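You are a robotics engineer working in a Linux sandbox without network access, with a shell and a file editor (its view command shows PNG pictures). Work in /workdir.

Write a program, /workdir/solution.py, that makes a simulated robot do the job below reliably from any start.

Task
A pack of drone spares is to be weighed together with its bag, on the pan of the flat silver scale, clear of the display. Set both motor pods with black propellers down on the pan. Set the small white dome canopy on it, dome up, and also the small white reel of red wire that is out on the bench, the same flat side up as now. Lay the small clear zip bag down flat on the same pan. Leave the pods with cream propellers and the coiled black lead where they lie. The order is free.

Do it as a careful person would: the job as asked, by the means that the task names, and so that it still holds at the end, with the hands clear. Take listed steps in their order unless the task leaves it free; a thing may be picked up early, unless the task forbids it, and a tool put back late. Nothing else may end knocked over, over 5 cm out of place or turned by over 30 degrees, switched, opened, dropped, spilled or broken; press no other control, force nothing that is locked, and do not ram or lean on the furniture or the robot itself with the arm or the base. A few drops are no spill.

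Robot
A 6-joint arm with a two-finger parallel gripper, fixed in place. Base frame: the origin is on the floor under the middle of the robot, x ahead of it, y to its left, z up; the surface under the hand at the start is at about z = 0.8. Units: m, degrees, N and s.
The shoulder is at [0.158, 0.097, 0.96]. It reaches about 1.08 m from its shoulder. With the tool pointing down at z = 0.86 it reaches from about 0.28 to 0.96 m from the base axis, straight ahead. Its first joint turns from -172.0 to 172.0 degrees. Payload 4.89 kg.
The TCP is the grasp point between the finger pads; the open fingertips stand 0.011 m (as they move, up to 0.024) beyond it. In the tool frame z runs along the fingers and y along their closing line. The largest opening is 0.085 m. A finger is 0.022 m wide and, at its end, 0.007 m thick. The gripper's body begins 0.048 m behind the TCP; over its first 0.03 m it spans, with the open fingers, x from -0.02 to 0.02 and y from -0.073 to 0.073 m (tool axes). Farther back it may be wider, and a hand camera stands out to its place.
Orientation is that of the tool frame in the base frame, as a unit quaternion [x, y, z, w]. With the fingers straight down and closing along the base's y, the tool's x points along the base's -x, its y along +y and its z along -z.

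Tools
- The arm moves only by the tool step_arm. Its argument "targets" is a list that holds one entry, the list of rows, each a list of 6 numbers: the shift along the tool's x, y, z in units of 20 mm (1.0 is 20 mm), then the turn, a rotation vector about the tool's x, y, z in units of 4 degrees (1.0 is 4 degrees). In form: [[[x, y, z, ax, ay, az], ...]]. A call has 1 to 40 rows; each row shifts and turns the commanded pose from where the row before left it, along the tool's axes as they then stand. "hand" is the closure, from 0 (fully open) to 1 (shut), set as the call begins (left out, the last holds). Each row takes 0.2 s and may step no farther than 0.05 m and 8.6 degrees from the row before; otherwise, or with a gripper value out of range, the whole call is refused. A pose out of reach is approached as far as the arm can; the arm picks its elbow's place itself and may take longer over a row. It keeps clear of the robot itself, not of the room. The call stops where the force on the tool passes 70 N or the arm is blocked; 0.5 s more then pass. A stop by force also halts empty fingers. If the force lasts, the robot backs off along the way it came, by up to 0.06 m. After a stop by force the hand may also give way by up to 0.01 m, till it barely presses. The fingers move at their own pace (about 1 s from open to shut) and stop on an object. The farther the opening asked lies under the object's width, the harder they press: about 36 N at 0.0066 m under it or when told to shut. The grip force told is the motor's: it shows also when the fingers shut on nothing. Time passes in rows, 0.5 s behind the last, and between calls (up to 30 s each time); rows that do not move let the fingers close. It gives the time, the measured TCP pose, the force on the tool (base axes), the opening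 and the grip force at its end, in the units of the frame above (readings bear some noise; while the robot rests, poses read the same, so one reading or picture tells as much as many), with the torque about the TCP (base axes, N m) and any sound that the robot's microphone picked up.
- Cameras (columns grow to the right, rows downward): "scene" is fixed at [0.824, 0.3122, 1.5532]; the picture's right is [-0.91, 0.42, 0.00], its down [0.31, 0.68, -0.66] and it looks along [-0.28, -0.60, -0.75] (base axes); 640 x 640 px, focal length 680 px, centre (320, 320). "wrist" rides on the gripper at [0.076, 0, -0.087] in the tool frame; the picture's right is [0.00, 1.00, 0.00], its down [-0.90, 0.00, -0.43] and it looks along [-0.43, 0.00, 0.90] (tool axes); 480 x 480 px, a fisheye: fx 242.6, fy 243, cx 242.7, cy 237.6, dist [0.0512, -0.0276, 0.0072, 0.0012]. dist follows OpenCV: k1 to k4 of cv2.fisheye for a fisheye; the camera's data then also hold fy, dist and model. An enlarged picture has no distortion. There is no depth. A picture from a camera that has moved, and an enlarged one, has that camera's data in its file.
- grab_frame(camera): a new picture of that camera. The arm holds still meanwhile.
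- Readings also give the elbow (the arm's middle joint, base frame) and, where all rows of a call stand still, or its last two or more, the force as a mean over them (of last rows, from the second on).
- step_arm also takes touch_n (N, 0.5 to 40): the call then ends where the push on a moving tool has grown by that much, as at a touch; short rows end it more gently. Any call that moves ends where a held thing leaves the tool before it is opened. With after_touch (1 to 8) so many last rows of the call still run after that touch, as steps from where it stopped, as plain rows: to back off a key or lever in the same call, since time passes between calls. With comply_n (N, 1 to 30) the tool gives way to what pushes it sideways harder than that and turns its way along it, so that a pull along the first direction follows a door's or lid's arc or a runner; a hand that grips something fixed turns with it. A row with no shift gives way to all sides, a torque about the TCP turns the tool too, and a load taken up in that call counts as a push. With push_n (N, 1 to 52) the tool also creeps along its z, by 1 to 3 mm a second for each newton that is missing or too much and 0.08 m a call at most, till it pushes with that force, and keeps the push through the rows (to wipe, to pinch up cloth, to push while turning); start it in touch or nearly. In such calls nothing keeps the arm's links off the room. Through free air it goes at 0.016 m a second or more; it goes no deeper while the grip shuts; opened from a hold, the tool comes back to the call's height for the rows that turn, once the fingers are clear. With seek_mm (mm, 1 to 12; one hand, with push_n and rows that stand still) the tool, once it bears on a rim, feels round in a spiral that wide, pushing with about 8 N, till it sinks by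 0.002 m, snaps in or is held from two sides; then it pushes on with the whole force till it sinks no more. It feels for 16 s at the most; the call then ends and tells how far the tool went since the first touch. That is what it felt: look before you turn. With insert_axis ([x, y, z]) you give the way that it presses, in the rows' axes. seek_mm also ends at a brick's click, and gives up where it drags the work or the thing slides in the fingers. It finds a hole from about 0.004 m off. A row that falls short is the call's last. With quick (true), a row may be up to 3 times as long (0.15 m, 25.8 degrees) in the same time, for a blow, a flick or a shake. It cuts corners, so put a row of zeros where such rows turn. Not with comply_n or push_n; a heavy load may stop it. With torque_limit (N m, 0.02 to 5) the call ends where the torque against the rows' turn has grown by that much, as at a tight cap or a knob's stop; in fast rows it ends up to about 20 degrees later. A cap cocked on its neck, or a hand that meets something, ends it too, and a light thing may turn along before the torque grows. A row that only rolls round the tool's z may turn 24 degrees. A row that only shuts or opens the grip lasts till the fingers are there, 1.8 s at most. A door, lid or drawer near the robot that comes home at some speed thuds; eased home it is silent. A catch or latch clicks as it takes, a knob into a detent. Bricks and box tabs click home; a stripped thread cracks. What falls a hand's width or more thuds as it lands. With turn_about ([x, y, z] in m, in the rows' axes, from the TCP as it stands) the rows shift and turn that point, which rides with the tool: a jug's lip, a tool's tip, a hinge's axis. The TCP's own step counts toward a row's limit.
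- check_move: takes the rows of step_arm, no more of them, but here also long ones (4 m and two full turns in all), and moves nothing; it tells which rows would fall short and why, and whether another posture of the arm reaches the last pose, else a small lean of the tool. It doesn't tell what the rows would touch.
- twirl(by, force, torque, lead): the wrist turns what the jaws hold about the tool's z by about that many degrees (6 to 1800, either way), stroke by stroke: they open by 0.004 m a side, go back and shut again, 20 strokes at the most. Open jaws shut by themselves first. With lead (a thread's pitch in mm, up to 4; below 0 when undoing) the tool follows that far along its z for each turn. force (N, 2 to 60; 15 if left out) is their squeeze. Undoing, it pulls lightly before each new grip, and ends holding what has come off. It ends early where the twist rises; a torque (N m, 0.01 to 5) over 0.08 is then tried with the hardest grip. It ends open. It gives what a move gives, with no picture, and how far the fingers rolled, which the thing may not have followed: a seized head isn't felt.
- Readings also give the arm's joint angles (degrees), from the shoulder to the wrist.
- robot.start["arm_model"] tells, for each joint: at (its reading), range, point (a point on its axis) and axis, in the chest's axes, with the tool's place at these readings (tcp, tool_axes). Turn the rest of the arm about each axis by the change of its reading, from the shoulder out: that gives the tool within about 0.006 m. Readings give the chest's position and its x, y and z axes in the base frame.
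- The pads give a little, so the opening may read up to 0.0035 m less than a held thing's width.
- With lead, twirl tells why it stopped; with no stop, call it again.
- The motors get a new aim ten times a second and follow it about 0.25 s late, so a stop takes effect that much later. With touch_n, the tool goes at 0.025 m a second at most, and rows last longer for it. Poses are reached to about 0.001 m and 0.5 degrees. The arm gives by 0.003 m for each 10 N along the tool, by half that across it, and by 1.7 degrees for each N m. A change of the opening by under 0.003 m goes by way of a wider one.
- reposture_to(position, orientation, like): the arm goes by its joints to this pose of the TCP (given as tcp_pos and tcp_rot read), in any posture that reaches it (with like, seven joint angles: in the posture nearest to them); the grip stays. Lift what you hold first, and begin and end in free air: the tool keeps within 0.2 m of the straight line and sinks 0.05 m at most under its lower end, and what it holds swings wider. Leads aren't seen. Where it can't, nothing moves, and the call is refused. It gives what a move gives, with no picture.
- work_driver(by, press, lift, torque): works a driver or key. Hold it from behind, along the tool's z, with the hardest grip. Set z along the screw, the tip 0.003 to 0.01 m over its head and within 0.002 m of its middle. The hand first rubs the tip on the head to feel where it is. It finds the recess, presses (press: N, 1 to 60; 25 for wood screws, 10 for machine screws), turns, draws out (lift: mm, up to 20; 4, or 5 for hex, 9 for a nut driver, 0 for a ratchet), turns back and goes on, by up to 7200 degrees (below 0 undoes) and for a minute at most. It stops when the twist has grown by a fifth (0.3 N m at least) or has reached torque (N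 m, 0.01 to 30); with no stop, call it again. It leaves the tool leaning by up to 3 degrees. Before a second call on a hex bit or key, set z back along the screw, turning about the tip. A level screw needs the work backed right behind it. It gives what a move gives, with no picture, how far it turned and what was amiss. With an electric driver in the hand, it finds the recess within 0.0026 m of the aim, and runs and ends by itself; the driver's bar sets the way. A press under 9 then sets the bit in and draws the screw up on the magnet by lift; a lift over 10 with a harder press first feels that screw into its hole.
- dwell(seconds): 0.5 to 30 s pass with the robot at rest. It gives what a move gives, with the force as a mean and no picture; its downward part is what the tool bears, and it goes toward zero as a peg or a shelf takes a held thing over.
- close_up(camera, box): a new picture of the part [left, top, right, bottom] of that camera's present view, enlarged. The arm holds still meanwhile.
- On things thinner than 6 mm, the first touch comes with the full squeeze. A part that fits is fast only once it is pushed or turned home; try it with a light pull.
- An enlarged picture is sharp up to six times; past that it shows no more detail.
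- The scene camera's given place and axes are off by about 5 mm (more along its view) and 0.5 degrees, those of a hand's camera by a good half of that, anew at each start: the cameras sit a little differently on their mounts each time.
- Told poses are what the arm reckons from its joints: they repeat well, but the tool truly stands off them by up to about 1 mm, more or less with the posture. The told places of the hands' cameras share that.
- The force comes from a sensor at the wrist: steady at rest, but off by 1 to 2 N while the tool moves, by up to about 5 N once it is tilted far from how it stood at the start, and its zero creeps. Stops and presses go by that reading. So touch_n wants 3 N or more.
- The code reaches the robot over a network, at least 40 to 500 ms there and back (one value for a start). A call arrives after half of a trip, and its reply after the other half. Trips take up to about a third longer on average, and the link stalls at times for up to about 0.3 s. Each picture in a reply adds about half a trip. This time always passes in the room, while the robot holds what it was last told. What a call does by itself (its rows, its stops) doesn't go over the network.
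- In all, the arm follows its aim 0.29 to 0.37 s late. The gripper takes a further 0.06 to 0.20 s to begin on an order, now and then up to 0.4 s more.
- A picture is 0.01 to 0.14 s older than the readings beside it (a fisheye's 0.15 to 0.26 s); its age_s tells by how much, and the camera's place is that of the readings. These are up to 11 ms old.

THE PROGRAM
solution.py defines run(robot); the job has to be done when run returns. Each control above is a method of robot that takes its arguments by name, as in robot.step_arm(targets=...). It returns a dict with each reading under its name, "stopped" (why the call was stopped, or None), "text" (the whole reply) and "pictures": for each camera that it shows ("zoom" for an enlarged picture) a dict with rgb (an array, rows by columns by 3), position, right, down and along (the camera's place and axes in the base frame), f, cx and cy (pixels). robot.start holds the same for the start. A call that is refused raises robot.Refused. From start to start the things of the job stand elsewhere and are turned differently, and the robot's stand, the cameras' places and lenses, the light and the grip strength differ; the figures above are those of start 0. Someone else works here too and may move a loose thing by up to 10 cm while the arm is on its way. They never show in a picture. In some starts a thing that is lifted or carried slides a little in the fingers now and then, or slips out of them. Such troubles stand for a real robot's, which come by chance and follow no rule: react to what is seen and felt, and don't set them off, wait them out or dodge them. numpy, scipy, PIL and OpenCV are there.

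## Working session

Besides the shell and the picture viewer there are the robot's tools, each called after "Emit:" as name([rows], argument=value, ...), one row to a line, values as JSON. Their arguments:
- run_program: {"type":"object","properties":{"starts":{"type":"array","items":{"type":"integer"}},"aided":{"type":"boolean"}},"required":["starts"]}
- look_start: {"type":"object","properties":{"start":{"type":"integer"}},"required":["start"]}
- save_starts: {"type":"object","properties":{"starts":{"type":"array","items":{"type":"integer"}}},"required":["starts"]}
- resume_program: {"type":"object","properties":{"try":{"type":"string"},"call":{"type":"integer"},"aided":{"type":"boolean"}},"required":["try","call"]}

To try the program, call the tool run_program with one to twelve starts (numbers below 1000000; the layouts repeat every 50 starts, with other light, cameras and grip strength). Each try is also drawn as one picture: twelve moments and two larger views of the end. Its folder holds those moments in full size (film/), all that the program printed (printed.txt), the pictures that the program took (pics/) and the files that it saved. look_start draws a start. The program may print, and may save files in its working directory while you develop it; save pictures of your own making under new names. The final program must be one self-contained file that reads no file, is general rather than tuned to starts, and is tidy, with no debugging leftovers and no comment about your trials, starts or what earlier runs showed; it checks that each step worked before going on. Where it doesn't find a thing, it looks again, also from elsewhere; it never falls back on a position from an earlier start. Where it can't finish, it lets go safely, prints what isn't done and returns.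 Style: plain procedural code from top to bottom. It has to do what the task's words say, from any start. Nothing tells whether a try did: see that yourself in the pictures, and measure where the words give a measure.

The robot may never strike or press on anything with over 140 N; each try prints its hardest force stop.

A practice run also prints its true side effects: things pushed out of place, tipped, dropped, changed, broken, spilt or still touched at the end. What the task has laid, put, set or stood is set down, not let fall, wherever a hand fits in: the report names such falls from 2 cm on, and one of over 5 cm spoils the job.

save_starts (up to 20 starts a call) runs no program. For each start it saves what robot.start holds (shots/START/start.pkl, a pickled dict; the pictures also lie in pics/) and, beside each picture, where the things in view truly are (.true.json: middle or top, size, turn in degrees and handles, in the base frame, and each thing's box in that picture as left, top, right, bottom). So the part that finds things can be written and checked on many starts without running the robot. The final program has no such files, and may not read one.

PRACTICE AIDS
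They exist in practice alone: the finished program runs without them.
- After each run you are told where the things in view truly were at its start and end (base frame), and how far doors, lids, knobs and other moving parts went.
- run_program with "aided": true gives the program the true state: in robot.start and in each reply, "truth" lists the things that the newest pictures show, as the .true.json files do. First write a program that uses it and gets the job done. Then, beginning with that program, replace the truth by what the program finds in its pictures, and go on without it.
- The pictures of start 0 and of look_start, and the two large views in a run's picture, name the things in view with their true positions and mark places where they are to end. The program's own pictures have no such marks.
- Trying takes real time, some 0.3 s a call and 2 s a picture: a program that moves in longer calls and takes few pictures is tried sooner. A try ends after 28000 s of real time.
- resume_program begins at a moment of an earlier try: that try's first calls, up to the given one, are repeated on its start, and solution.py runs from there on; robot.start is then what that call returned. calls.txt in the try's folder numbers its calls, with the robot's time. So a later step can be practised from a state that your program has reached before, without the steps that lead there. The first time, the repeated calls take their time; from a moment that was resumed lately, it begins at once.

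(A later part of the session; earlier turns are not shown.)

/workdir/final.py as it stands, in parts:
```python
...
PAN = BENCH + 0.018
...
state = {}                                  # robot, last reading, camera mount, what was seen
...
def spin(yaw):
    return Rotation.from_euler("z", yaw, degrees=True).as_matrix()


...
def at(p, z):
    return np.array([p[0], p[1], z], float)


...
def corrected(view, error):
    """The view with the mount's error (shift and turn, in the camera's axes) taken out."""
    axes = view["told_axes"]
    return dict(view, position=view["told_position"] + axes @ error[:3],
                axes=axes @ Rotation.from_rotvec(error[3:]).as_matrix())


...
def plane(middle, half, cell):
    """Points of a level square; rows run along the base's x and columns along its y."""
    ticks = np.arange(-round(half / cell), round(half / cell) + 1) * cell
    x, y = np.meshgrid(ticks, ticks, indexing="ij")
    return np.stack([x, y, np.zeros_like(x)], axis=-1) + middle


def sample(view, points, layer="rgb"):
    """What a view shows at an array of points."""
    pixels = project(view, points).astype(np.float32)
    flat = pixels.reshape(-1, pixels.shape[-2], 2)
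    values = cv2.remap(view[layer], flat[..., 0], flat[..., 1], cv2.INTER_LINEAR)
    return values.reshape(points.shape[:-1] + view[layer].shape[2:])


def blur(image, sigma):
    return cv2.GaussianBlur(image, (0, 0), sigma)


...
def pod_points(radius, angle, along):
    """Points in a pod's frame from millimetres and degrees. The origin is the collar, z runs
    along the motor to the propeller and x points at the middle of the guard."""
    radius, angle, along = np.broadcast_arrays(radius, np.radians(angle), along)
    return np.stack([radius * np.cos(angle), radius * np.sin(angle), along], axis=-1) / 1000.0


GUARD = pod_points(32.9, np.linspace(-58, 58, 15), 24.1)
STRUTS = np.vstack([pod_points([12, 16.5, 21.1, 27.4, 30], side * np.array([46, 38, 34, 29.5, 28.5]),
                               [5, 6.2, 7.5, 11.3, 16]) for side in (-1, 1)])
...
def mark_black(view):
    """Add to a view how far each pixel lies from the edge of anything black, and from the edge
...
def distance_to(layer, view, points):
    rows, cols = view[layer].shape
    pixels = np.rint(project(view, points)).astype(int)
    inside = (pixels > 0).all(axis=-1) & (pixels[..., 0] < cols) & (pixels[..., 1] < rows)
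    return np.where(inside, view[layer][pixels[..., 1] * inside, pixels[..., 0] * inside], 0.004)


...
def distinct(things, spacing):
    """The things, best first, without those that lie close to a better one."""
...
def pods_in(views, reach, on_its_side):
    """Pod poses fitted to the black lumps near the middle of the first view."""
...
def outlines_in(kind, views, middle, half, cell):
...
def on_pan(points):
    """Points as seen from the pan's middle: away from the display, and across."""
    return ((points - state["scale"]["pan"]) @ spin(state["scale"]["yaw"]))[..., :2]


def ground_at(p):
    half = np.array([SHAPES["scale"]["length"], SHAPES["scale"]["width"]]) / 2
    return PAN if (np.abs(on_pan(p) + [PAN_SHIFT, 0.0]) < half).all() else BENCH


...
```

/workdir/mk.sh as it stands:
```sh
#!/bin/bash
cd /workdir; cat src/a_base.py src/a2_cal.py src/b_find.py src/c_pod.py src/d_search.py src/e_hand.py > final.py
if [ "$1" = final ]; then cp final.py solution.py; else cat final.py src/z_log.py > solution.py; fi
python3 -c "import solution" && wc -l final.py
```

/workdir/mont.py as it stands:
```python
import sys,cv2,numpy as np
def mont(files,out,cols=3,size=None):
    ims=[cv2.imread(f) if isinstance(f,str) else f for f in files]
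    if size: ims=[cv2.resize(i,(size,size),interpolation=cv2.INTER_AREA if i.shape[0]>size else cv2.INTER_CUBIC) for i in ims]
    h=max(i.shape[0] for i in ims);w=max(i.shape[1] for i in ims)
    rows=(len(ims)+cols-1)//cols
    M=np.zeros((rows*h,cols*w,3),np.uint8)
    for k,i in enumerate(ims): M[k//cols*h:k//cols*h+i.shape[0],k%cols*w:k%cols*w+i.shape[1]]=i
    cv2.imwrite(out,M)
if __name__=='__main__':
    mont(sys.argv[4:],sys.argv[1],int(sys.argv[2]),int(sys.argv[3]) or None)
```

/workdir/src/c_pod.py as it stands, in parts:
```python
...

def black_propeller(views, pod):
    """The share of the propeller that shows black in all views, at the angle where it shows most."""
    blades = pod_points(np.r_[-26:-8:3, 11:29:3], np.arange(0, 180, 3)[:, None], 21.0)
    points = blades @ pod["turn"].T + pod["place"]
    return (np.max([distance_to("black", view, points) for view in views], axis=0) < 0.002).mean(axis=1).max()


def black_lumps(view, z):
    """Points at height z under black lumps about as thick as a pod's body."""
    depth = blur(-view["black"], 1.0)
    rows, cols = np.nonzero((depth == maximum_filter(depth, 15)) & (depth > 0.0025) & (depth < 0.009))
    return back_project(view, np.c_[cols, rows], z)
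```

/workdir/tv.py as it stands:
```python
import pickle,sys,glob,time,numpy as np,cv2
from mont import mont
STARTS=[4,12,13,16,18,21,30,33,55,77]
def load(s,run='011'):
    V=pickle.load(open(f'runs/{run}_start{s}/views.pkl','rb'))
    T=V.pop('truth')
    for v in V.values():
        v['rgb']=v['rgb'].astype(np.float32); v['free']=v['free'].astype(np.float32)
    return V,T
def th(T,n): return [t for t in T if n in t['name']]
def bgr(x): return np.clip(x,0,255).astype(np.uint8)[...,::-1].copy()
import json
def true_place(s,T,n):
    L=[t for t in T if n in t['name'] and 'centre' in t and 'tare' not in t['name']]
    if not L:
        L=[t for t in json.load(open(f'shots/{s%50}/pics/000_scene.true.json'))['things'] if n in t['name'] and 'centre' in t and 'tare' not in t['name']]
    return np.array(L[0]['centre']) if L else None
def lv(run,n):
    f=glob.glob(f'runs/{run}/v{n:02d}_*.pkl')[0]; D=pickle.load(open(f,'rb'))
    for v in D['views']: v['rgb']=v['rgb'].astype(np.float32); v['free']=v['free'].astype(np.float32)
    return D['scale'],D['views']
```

View /workdir/v/a.png

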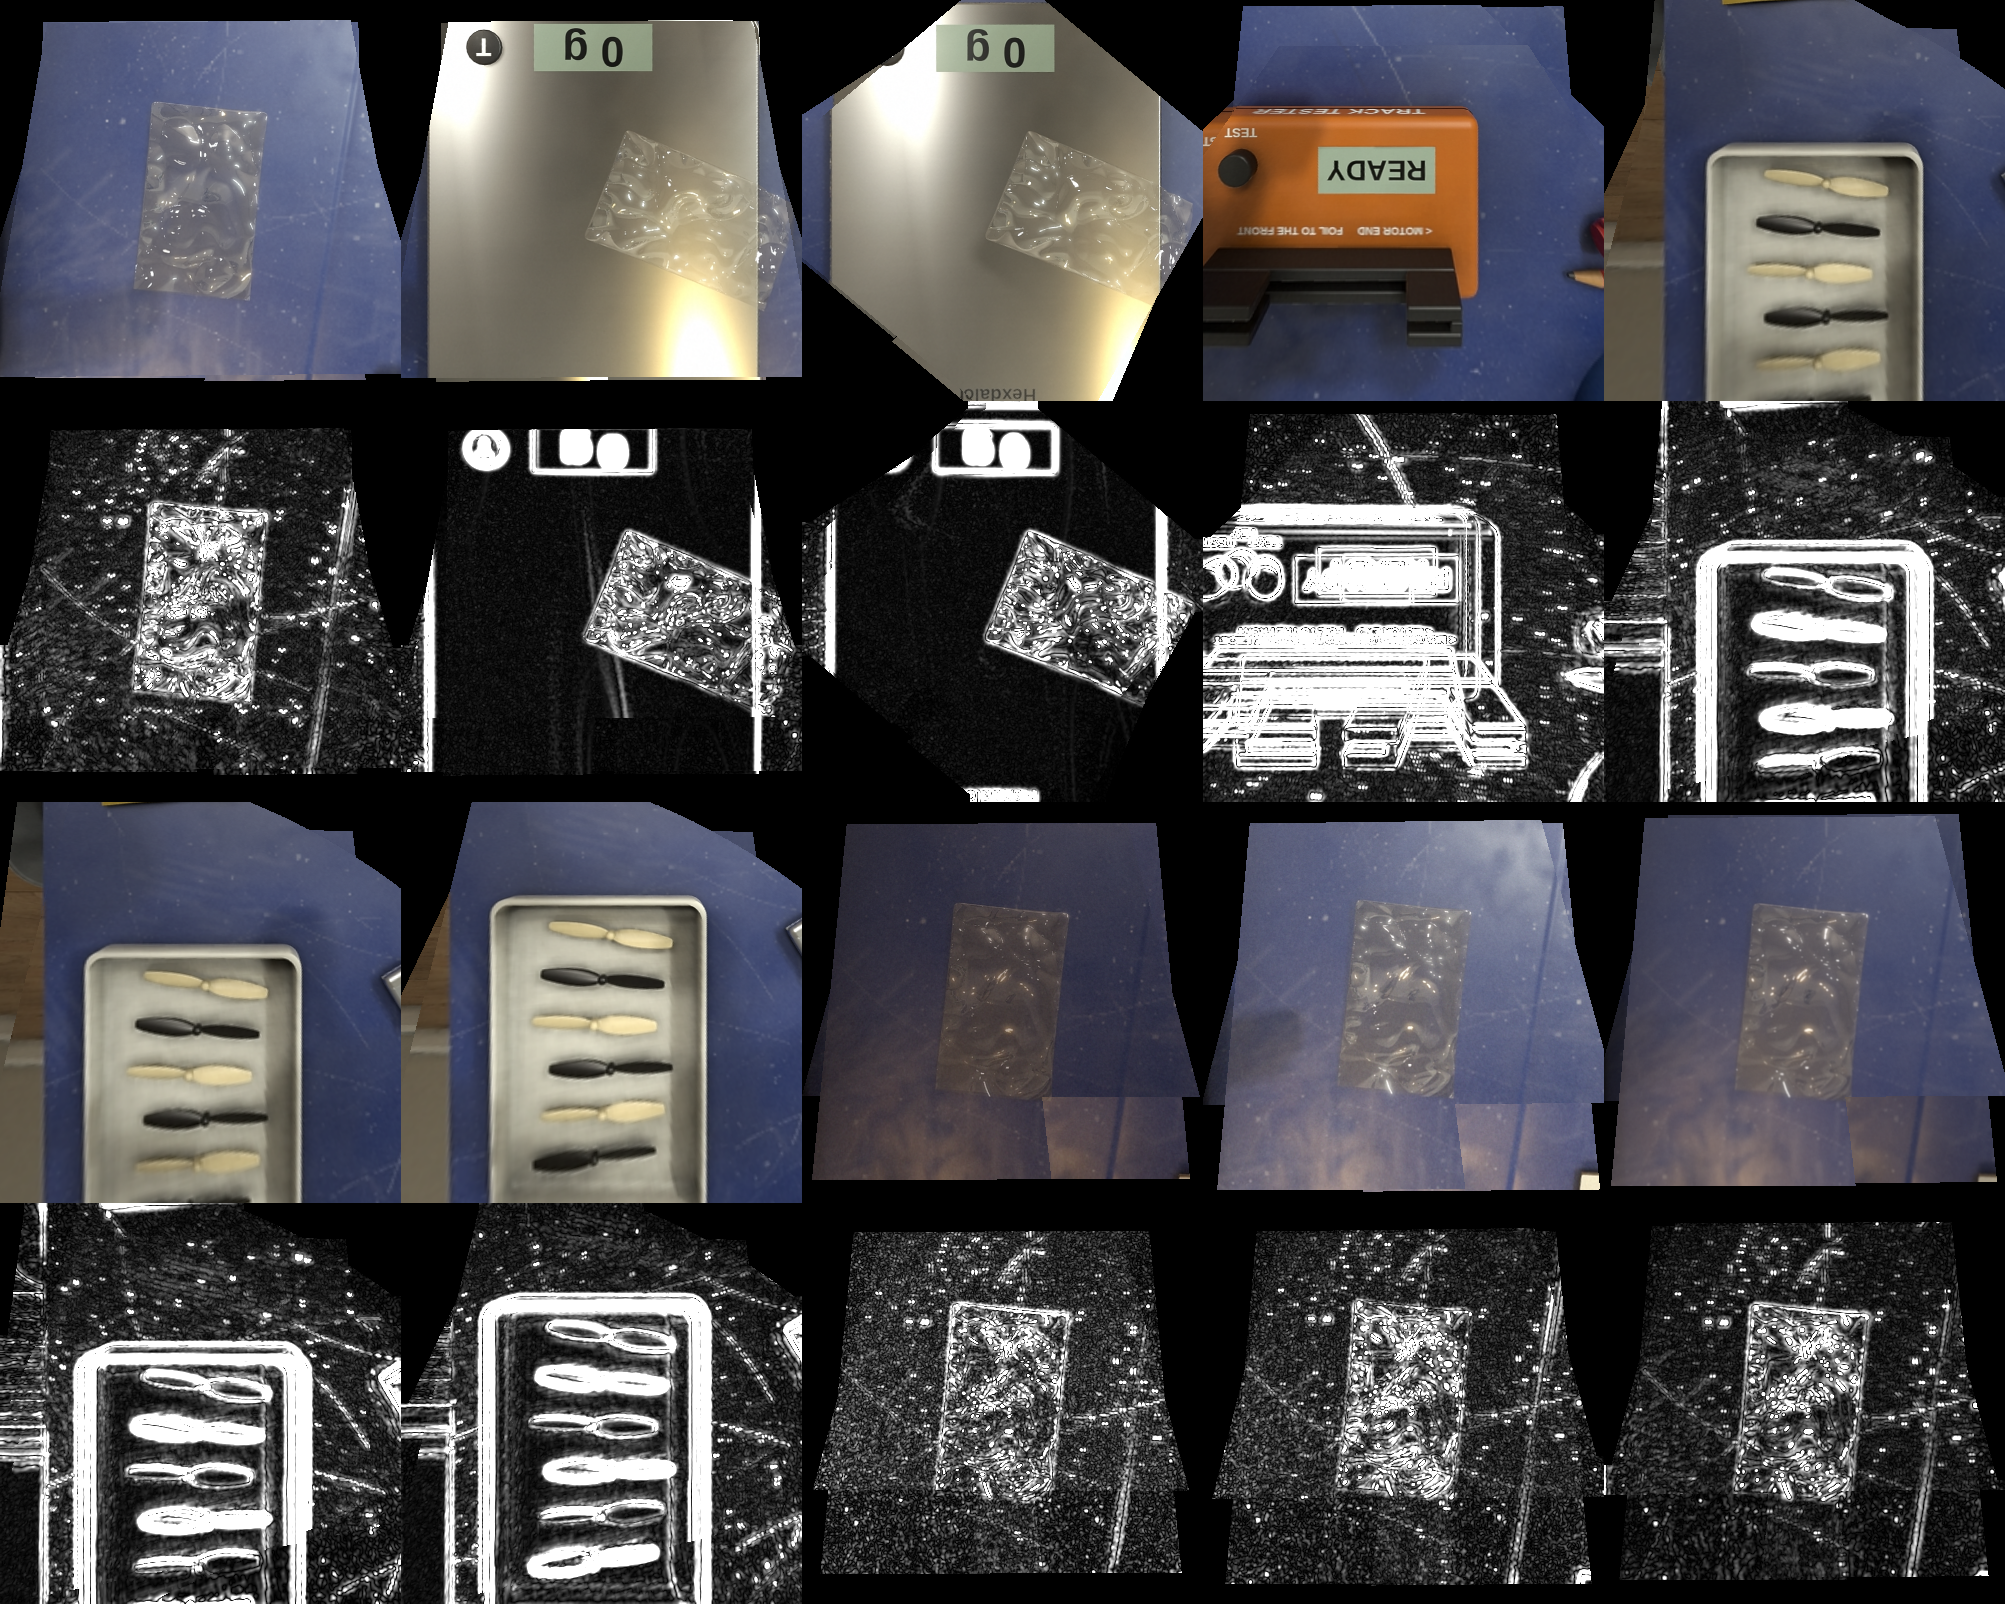

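```bash
cd /workdir && cat > t10.py <<'EOF'
from tv import *
exec(open('final.py').read())
E=pickle.load(open('errs.pkl','rb')); sets=[]
for f in sorted(glob.glob('runs/012_start0/v*blackpod.pkl')):
    n=int(f.split('/v')[1][:2]); sc,vs=lv('012_start0',n)
    if n in (20,21,22,23,25,26,27,32,33,54,56): sets.append((n,sc,vs))
for s in (55,33,13,16):
    V,T=load(s); pan=V['scale']['middle']+[.018,0,0]
    for k in (0,1): sets.append((s,dict(pan=pan,yaw=0),[corrected(V['pod%d%d'%(k,i)],E[s]) for i in (1,0,2)]))
for n,sc,vs in sets:
    state['scale']=sc; vs=[mark_black(v) for v in vs]
    for p in distinct([dict(p,score=p['fit']) for p in pods_in(vs,.055,True)+pods_in(vs,.055,False)],.012)[:2]:
        def on(pts,tol,layer='black'): return np.array([distance_to(layer,v,pts@p['turn'].T+p['place'])<tol for v in vs])
        blade=pod_points(np.arange(10,28,2.5),np.arange(0,360,3)[:,None],21.0)
        cone=pod_points(np.array([0,3,3,3,3])[:,None],np.array([0,0,90,180,270])[:,None],np.arange(-10,-2,1.5)).reshape(-1,3)
        ext=pod_points(32.9,np.r_[-100:-70:6,76:106:6],24.1)
        print(n,np.round(on_pan(p['place'])*1000).astype(int),np.round(p['turn'][2],1),'fit %.2f'%p['fit'],'guard %.2f struts %.2f cone %.2f hub %.2f blade %.2f ext %.2f'%(on(GUARD,.0005,'line').mean(),on(STRUTS,.0005).mean(),on(cone,0).mean(),on(pod_points(0,0,[20,21,22,23]),0).mean(),on(blade,.0005).all(0).mean(1).max(),on(ext,.001).all(0).mean()))
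EOF
python3 t10.py
```

```text
20 [272 177] [ 0.8 -0.6 -0.1] fit 0.82 guard 0.98 struts 0.97 cone 0.94 hub 1.00 blade 1.00 ext 0.00
20 [266 217] [ 0.8 -0.6 -0.1] fit 0.74 guard 1.00 struts 1.00 cone 0.06 hub 0.00 blade 0.38 ext 0.20
21 [ 44 -37] [ 0.8 -0.6 -0.1] fit 0.82 guard 1.00 struts 0.93 cone 1.00 hub 0.92 blade 1.00 ext 0.00
22 [ 44 -36] [ 0.8 -0.6 -0. ] fit 0.82 guard 0.98 struts 1.00 cone 1.00 hub 0.75 blade 1.00 ext 0.00
23 [266 216] [ 0.8 -0.6 -0.1] fit 0.73 guard 1.00 struts 1.00 cone 0.00 hub 0.00 blade 0.50 ext 0.20
23 [215 225] [ 0.8 -0.4  0.3] fit 0.54 guard 0.56 struts 0.60 cone 0.99 hub 0.50 blade 0.75 ext 0.00
25 [204 228] [ 0.7 -0.7 -0. ] fit 0.78 guard 0.91 struts 1.00 cone 1.00 hub 0.92 blade 1.00 ext 0.50
25 [218 223] [ 0.7 -0.7  0.2] fit 0.54 guard 0.51 struts 0.73 cone 0.96 hub 1.00 blade 0.75 ext 0.00
26 [44 40] [ 0.8 -0.6 -0.1] fit 0.80 guard 1.00 struts 0.97 cone 1.00 hub 0.75 blade 1.00 ext 0.00
26 [51 30] [ 0.8  0.6 -0. ] fit 0.42 guard 0.44 struts 0.77 cone 0.77 hub 0.00 blade 0.00 ext 0.00
27 [44 40] [ 0.8 -0.6 -0.1] fit 0.77 guard 0.89 struts 1.00 cone 1.00 hub 0.83 blade 1.00 ext 0.00
32 [129 182] [ 0.1  0.  -1. ] fit 0.64 guard 0.87 struts 0.53 cone 0.82 hub 1.00 blade 0.88 ext 0.30
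32 [114 186] [ 0.7 -0.7  0.2] fit 0.61 guard 0.58 struts 0.77 cone 0.99 hub 0.00 blade 0.88 ext 0.30
33 [130 181] [ 0.   0.1 -1. ] fit 0.64 guard 0.91 struts 0.50 cone 0.63 hub 1.00 blade 0.62 ext 0.30
33 [102 168] [ 0.1 -0.9  0.4] fit 0.53 guard 0.62 struts 0.47 cone 0.84 hub 0.25 blade 1.00 ext 0.00
54 [130 184] [ 0.2  0.1 -1. ] fit 0.55 guard 0.93 struts 0.53 cone 0.24 hub 0.75 blade 0.50 ext 0.30
54 [100 166] [ 0.8 -0.3  0.4] fit 0.53 guard 0.60 struts 0.50 cone 0.93 hub 0.33 blade 0.88 ext 0.20
56 [44 40] [ 0.8 -0.6 -0.1] fit 0.84 guard 0.98 struts 0.97 cone 1.00 hub 0.75 blade 1.00 ext 0.00
56 [69  6] [ 0.8  0.6 -0.1] fit 0.48 guard 0.53 struts 0.97 cone 0.32 hub 0.33 blade 0.50 ext 0.50
55 [272 175] [ 0.8 -0.6 -0.1] fit 0.83 guard 0.87 struts 1.00 cone 1.00 hub 0.83 blade 1.00 ext 0.00
55 [258 165] [-0.9  0.  -0.4] fit 0.57 guard 0.80 struts 0.83 cone 0.58 hub 0.17 blade 1.00 ext 0.00
55 [204 227] [ 0.8 -0.7 -0. ] fit 0.77 guard 0.84 struts 1.00 cone 1.00 hub 0.83 blade 1.00 ext 0.30
55 [237 218] [-0.3 -0.9 -0.4] fit 0.57 guard 0.89 struts 0.50 cone 0.24 hub 0.33 blade 0.75 ext 0.30
33 [271 175] [ 0.8 -0.6 -0.1] fit 0.78 guard 0.89 struts 0.97 cone 0.90 hub 0.75 blade 1.00 ext 0.00
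33 [264 216] [ 0.8 -0.7 -0.1] fit 0.56 guard 0.71 struts 0.97 cone 0.04 hub 0.00 blade 0.25 ext 0.30
33 [203 227] [ 0.7 -0.7 -0. ] fit 0.76 guard 0.87 struts 1.00 cone 1.00 hub 0.83 blade 1.00 ext 0.50
33 [237 221] [-0.2 -0.9 -0.4] fit 0.54 guard 0.89 struts 0.53 cone 0.16 hub 0.42 blade 0.88 ext 0.50
13 [272 174] [ 0.8 -0.6 -0.1] fit 0.79 guard 0.84 struts 1.00 cone 1.00 hub 0.67 blade 1.00 ext 0.00
13 [257 163] [-0.9  0.1 -0.5] fit 0.55 guard 0.80 struts 0.80 cone 0.54 hub 0.17 blade 0.88 ext 0.10
13 [203 227] [ 0.7 -0.7 -0. ] fit 0.72 guard 0.82 struts 1.00 cone 1.00 hub 0.92 blade 1.00 ext 0.40
13 [218 220] [ 0.7 -0.7  0.1] fit 0.55 guard 0.56 struts 0.77 cone 0.96 hub 1.00 blade 0.75 ext 0.00
16 [273 173] [ 0.8 -0.6 -0. ] fit 0.81 guard 0.93 struts 0.97 cone 0.94 hub 0.58 blade 0.25 ext 0.00
16 [265 214] [ 0.7 -0.7 -0.1] fit 0.58 guard 0.73 struts 0.97 cone 0.03 hub 0.00 blade 0.38 ext 0.50
16 [204 225] [ 0.7 -0.7 -0. ] fit 0.77 guard 0.96 struts 1.00 cone 1.00 hub 1.00 blade 1.00 ext 0.40
16 [221 219] [ 0.8 -0.6  0. ] fit 0.50 guard 0.60 struts 0.63 cone 0.72 hub 1.00 blade 0.88 ext 0.00
```

```bash
cd /workdir && python3 - <<'EOF'
s=open('src/c_pod.py').read()
a=s.index('def black_propeller'); b=s.index('def black_lumps')
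s=s[:a]+'''def pod_likeness(views, pod):
    """The share that shows black of the least black part: guard, struts, body or propeller."""
    def share(points, layer="black"):
        points = points @ pod["turn"].T + pod["place"]
        return np.mean([distance_to(layer, view, points) < 0.0005 for view in views], axis=(0, -1))

    blades = pod_points(np.arange(10, 28, 2.5), np.arange(0, 360, 3)[:, None], 21.0)
    propeller = max(share(blades).max(), share(pod_points(0, 0, [20, 21, 22, 23])))
    body = pod_points(2.5, np.arange(0, 360, 90)[:, None], np.arange(-10, -2, 1.5)).reshape(-1, 3)
    return min(share(GUARD, "line"), share(STRUTS), share(body), propeller + 0.1)


'''+s[b:]
open('src/c_pod.py','w').write(s)
s=open('src/d_search.py').read()
s=s.replace('black_propeller(views, pod)','pod_likeness(views, pod)')
open('src/d_search.py','w').write(s)
EOF
./mk.sh; cat > t11.py <<'EOF'
from tv import *
exec(open('final.py').read())
E=pickle.load(open('errs.pkl','rb'))
def both(views,pod):
    blades = pod_points(np.r_[-26:-8:3, 11:29:3], np.arange(0, 180, 3)[:, None], 21.0)
    return (np.max([distance_to('black',view, blades @ pod["turn"].T + pod["place"]) for view in views], axis=0) < 0.0015).mean(axis=1).max()
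REF=[np.array([272,177]),np.array([204.5,227.8])]
for s in STARTS:
    V,T=load(s); pan=V['scale']['middle']+[.018,0,0]; state['scale']=dict(pan=pan,yaw=0)
    L=[]
    for k,v in V.items():
        if 'survey' in k:
            v=mark_black(corrected(v,E[s]))
            for p in pods_in([v],.135,True): p['both']=both([v],p); L.append(p)
    out=[]
    for f in (lambda p:p['fit']+.3*p['likeness'],lambda p:p['fit']+.3*p['both'],lambda p:p['fit']+.3*p['both']+.3*p['likeness']):
        D=distinct([dict(p,score=f(p)) for p in L],.04)
        out.append([min([i for i,p in enumerate(D) if np.linalg.norm(on_pan(p['place'])*1000-r)<35]+[99]) for r in REF])
    print(s,out,[(np.round(on_pan(p['place'])*1000).astype(int).tolist(),round(p['score'],2)) for p in D[:5]])
EOF
python3 t11.py
```

```text
883 final.py
4 [[0, 4], [0, 3], [0, 1]] [([268, 176], np.float64(1.29)), ([220, 211], np.float64(1.04)), ([424, -140], np.float64(0.99)), ([-110, -89], np.float64(0.96)), ([102, 171], np.float64(0.91))]
12 [[0, 1], [0, 1], [0, 1]] [([272, 177], np.float64(1.25)), ([207, 226], np.float64(1.08)), ([-78, -92], np.float64(0.85)), ([437, 528], np.float64(0.82)), ([55, -91], np.float64(0.79))]
13 [[0, 4], [0, 1], [0, 1]] [([270, 176], np.float64(1.21)), ([218, 223], np.float64(1.11)), ([436, 484], np.float64(0.99)), ([461, -157], np.float64(0.93)), ([201, 492], np.float64(0.89))]
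16 [[0, 2], [0, 3], [0, 1]] [([271, 173], np.float64(1.38)), ([204, 227], np.float64(1.05)), ([251, 216], np.float64(1.03)), ([-110, -89], np.float64(1.0)), ([102, 169], np.float64(0.91))]
18 [[0, 3], [0, 1], [0, 1]] [([270, 176], np.float64(1.19)), ([221, 218], np.float64(1.07)), ([109, 180], np.float64(1.03)), ([204, 493], np.float64(0.98)), ([435, 481], np.float64(0.94))]
21 [[0, 4], [0, 2], [0, 2]] [([271, 176], np.float64(1.21)), ([432, 484], np.float64(1.08)), ([216, 223], np.float64(1.07)), ([461, -154], np.float64(0.96)), ([106, 176], np.float64(0.92))]
30 [[0, 1], [0, 1], [0, 1]] [([269, 178], np.float64(1.4)), ([217, 224], np.float64(1.16)), ([418, -137], np.float64(0.97)), ([171, 533], np.float64(0.94)), ([232, 161], np.float64(0.94))]
33 [[0, 1], [0, 1], [0, 2]] [([267, 177], np.float64(1.31)), ([251, 218], np.float64(1.0)), ([201, 231], np.float64(1.0)), ([104, 177], np.float64(0.91)), ([410, -142], np.float64(0.89))]
55 [[0, 1], [0, 1], [0, 1]] [([268, 177], np.float64(1.33)), ([217, 223], np.float64(1.21)), ([200, 490], np.float64(0.99)), ([434, -138], np.float64(0.97)), ([433, 449], np.float64(0.94))]
77 [[0, 6], [0, 1], [0, 1]] [([271, 178], np.float64(1.16)), ([220, 224], np.float64(1.03)), ([106, 176], np.float64(1.01)), ([464, -153], np.float64(0.95)), ([60, -96], np.float64(0.92))]
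```

```bash
cd /workdir && cat > t12.py <<'EOF'
from tv import *
exec(open('final.py').read())
E=pickle.load(open('errs.pkl','rb')); sets=[]
for f in sorted(glob.glob('runs/012_start0/v*zipbag.pkl')):
    n=int(f.split('/v')[1][:2]); sc,vs=lv('012_start0',n)
    if n in (2,3,4,6,11,12,41,42): sets.append((n,sc,vs))
for s in (55,33,13):
    V,T=load(s); pan=V['scale']['middle']+[.018,0,0]
    sets.append((s,dict(pan=pan,yaw=0),[corrected(V[k],E[s]) for k in ('bag2','bag3')]))
sc,vs=lv('012_start0',5); sets.append(('survey',sc,vs))
sc,vs=lv('012_start0',26); sets.append(('26',sc,vs))
ef=edge_field
def crinkle(views,thing):
    flat=plane(np.zeros(3),.06,.0006); pts=flat@spin(thing['yaw']).T+thing['place']
    rim=np.maximum(np.abs(flat[...,0])-.047,np.abs(flat[...,1])-.029)
    tot=0;cnt=0
    for v in views:
        seen=cv2.erode(sample(v,pts,'free'),np.ones((15,15)))>.99
        g=np.log(sample(v,pts).mean(2)+15); tot=tot+seen*blur(np.abs(blur(g,1)-blur(g,2.5)),3); cnt=cnt+seen
    e=tot/np.maximum(cnt,1); i=e[(rim<-.002)&(cnt>0)]; o=e[(rim>.005)&(rim<.012)&(cnt>0)]
    if len(i)==0 or len(o)==0: return ''
    return 'in %s out %s'%(np.round(np.percentile(i,[10,30,50,80])*1000,1),np.round(np.percentile(o,[30,50,70])*1000,1))
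for n,sc,vs in sets:
  state['scale']=sc
  for faint in (.012,.005):
    edge_field=lambda v,p: ef(v,p,faint)
    m=vs[0]['middle']
    L=outlines_in('zip bag',vs,at(m,ground_at(m)),.11,.001) if n!='survey' else outlines_in('zip bag',vs,at(sc['pan'],PAN),.15,.0017)
    for t in sorted(L,key=lambda t:-t['fit'])[:2]: print(n,faint,np.round(on_pan(t['place'])*1000).astype(int),'yaw %.0f fit %.2f like %.2f'%(t['yaw'],t['fit'],t['likeness']),crinkle(vs,t))
EOF
python3 t12.py
```

```text
2 0.012 [-12 184] yaw -6 fit 0.73 like 0.99 in [13.2 19.  23.  30.1] out [4.2 5.5 7.1]
2 0.012 [-30 204] yaw 86 fit 0.39 like 0.56 in [ 3.5  8.9 16.9 27.3] out [ 4.8  6.5 10.8]
2 0.005 [-12 184] yaw -6 fit 0.76 like 0.99 in [13.2 19.  23.1 30.1] out [4.2 5.5 7.1]
2 0.005 [-30 204] yaw 86 fit 0.42 like 0.56 in [ 3.5  8.9 16.9 27.3] out [ 4.8  6.5 10.8]
3 0.012 [-18  50] yaw 67 fit 0.36 like 0.87 in [10.5 15.1 19.2 26. ] out [1.6 2.3 4.5]
3 0.012 [14 54] yaw -0 fit 0.33 like 0.66 in [ 1.2  1.8 10.8 18.9] out [ 8.7 15.9 22.8]
3 0.005 [-18  50] yaw 67 fit 0.38 like 0.86 in [10.5 15.2 19.2 26. ] out [1.6 2.3 4.5]
3 0.005 [-46   7] yaw 5 fit 0.37 like 0.78 in [ 1.4  1.9  4.  21.8] out [ 1.5  2.7 13. ]
4 0.012 [-68   4] yaw 3 fit 0.37 like 0.55 in [ 1.2  1.4  3.8 26.3] out [ 1.8  2.9 13.9]
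4 0.012 [-45 -51] yaw -1 fit 0.36 like 0.62 in [1.2 1.3 1.5 2.1] out [1.4 1.6 6.2]
4 0.005 [-68   5] yaw 4 fit 0.39 like 0.52 in [ 1.2  1.4  4.8 26.8] out [ 1.7  2.9 14.3]
4 0.005 [-28 -52] yaw -4 fit 0.38 like 0.62 in [1.2 1.3 1.5 1.9] out [1.4 1.5 2.6]
6 0.012 [392 482] yaw -90 fit 0.55 like 0.70 in [ 6.  15.  24.9 71.8] out [23.4 35.7 48.2]
6 0.012 [393 443] yaw -90 fit 0.45 like 0.47 in [ 4.9 13.6 24.4 58.4] out [27.4 41.5 66.7]
6 0.005 [393 482] yaw -90 fit 0.55 like 0.69 in [ 6.  15.  25.7 72. ] out [23.2 33.8 48.5]
6 0.005 [393 443] yaw -90 fit 0.45 like 0.47 in [ 5.  13.7 24.7 58.5] out [27.5 40.7 67.3]
11 0.012 [ 137 -569] yaw -90 fit 0.64 like 0.34 in [ 6.6 14.8 30.1 69.8] out [10.  18.  44.8]
11 0.012 [ 160 -570] yaw 83 fit 0.61 like 0.61 in [ 5.2 10.8 17.6 53. ] out [35.2 58.6 83.8]
11 0.005 [ 136 -569] yaw -90 fit 0.66 like 0.34 in [ 6.6 15.1 30.5 69.7] out [ 9.8 17.2 40.5]
11 0.005 [ 160 -570] yaw 83 fit 0.64 like 0.58 in [ 5.1 10.8 17.6 53.1] out [34.7 58.  83.4]
12 0.012 [ 238 -580] yaw -89 fit 0.72 like 0.37 in [ 5.3  8.9 13.6 51.3] out [10.2 20.5 40. ]
12 0.012 [ 136 -568] yaw -90 fit 0.68 like 0.64 in [ 6.9 15.6 31.6 96.9] out [ 7.7 12.6 27.8]
12 0.005 [ 238 -580] yaw -89 fit 0.74 like 0.40 in [ 5.3  8.9 13.6 50.8] out [10.5 21.7 42. ]
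12 0.005 [ 136 -568] yaw -90 fit 0.69 like 0.64 in [ 6.9 15.6 31.6 96.9] out [ 7.7 12.6 27.8]
41 0.012 [ 136 -568] yaw -90 fit 0.65 like 0.30 in [ 6.5 15.5 31.5 68.5] out [ 9.4 15.6 39.9]
41 0.012 [ 160 -569] yaw 85 fit 0.62 like 0.56 in [ 5.  10.8 17.8 51.4] out [34.6 57.  79.4]
41 0.005 [ 136 -568] yaw -90 fit 0.66 like 0.30 in [ 6.4 15.5 31.5 68.5] out [ 9.4 15.7 39.9]
41 0.005 [ 160 -570] yaw 85 fit 0.65 like 0.60 in [ 5.  10.5 17.3 51.1] out [37.6 60.7 83. ]
42 0.012 [ 239 -581] yaw -87 fit 0.71 like 0.42 in [ 5.1  8.7 14.  50.6] out [ 9.7 17.7 35.1]
42 0.012 [ 136 -568] yaw -90 fit 0.69 like 0.60 in [ 6.8 15.5 30.9 95.9] out [ 7.9 13.3 28.6]
42 0.005 [ 238 -581] yaw -88 fit 0.72 like 0.42 in [ 5.   8.6 14.  51.4] out [10.3 20.  39.2]
42 0.005 [ 136 -568] yaw -90 fit 0.70 like 0.60 in [ 6.8 15.5 30.9 95.9] out [ 7.9 13.3 28.6]
55 0.012 [-13 184] yaw -6 fit 0.74 like 0.99 in [11.7 15.7 19.2 26.9] out [6.4 7.3 8.8]
55 0.012 [-31 186] yaw -6 fit 0.43 like 0.69 in [ 8.9 13.8 18.1 27. ] out [ 6.5  8.1 10.7]
55 0.005 [-13 184] yaw -6 fit 0.76 like 0.99 in [11.7 15.7 19.2 26.9] out [6.4 7.3 8.8]
55 0.005 [-31 186] yaw -6 fit 0.44 like 0.69 in [ 8.9 13.9 18.2 27.2] out [ 6.4  8.1 10.8]
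33 0.012 [-13 184] yaw -5 fit 0.67 like 1.00 in [14.  20.2 25.4 33.3] out [5.2 6.3 7.6]
33 0.012 [ 10 182] yaw -6 fit 0.39 like 0.71 in [ 7.8 13.8 20.6 30.2] out [5.9 7.1 9. ]
33 0.005 [-13 184] yaw -5 fit 0.70 like 1.00 in [14.  20.2 25.4 33.2] out [5.2 6.3 7.6]
33 0.005 [-30 204] yaw 85 fit 0.41 like 0.57 in [ 4.5  9.4 17.3 29.3] out [ 5.4  7.2 11.1]
13 0.012 [-12 183] yaw -5 fit 0.75 like 0.98 in [11.2 16.  20.4 29.2] out [4.2 5.1 6.7]
13 0.012 [ 10 180] yaw -6 fit 0.42 like 0.73 in [ 6.6 11.2 15.9 24.6] out [4.8 5.9 8.3]
13 0.005 [-13 183] yaw -5 fit 0.78 like 0.98 in [11.2 16.  20.4 29.2] out [4.2 5.1 6.7]
13 0.005 [-30 203] yaw 87 fit 0.45 like 0.56 in [ 3.9  9.3 16.5 27.6] out [4.6 6.3 9.6]
survey 0.012 [ 42 -56] yaw 0 fit 0.50 like 0.52 in [1.2 1.5 1.7 2.6] out [ 2.1  7.9 13.3]
survey 0.012 [ 46 -72] yaw 3 fit 0.46 like 0.44 in [ 1.5  1.7  2.5 29.2] out [ 1.8  6.  10.3]
survey 0.005 [ 43 -55] yaw -1 fit 0.51 like 0.52 in [1.2 1.5 1.6 2.3] out [ 2.   8.1 15.7]
survey 0.005 [-80 -61] yaw 12 fit 0.46 like 0.52 in [ 1.3  1.6  1.9 41.8] out [ 2.3  6.5 15.2]
26 0.012 [96 34] yaw -90 fit 0.39 like 0.26 in [ 4.2  6.4 10.8 62.1] out [ 8.4 18.8 58.6]
26 0.012 [37 36] yaw -91 fit 0.37 like 0.57 in [ 1.7  9.1 20.2 69.8] out [11.9 20.4 30.9]
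26 0.005 [96 34] yaw -90 fit 0.40 like 0.27 in [ 4.2  6.4 10.8 62.1] out [ 8.5 19.6 58.1]
26 0.005 [37 35] yaw -91 fit 0.39 like 0.57 in [ 1.7  9.1 20.2 70.1] out [12.  20.5 31.2]
```

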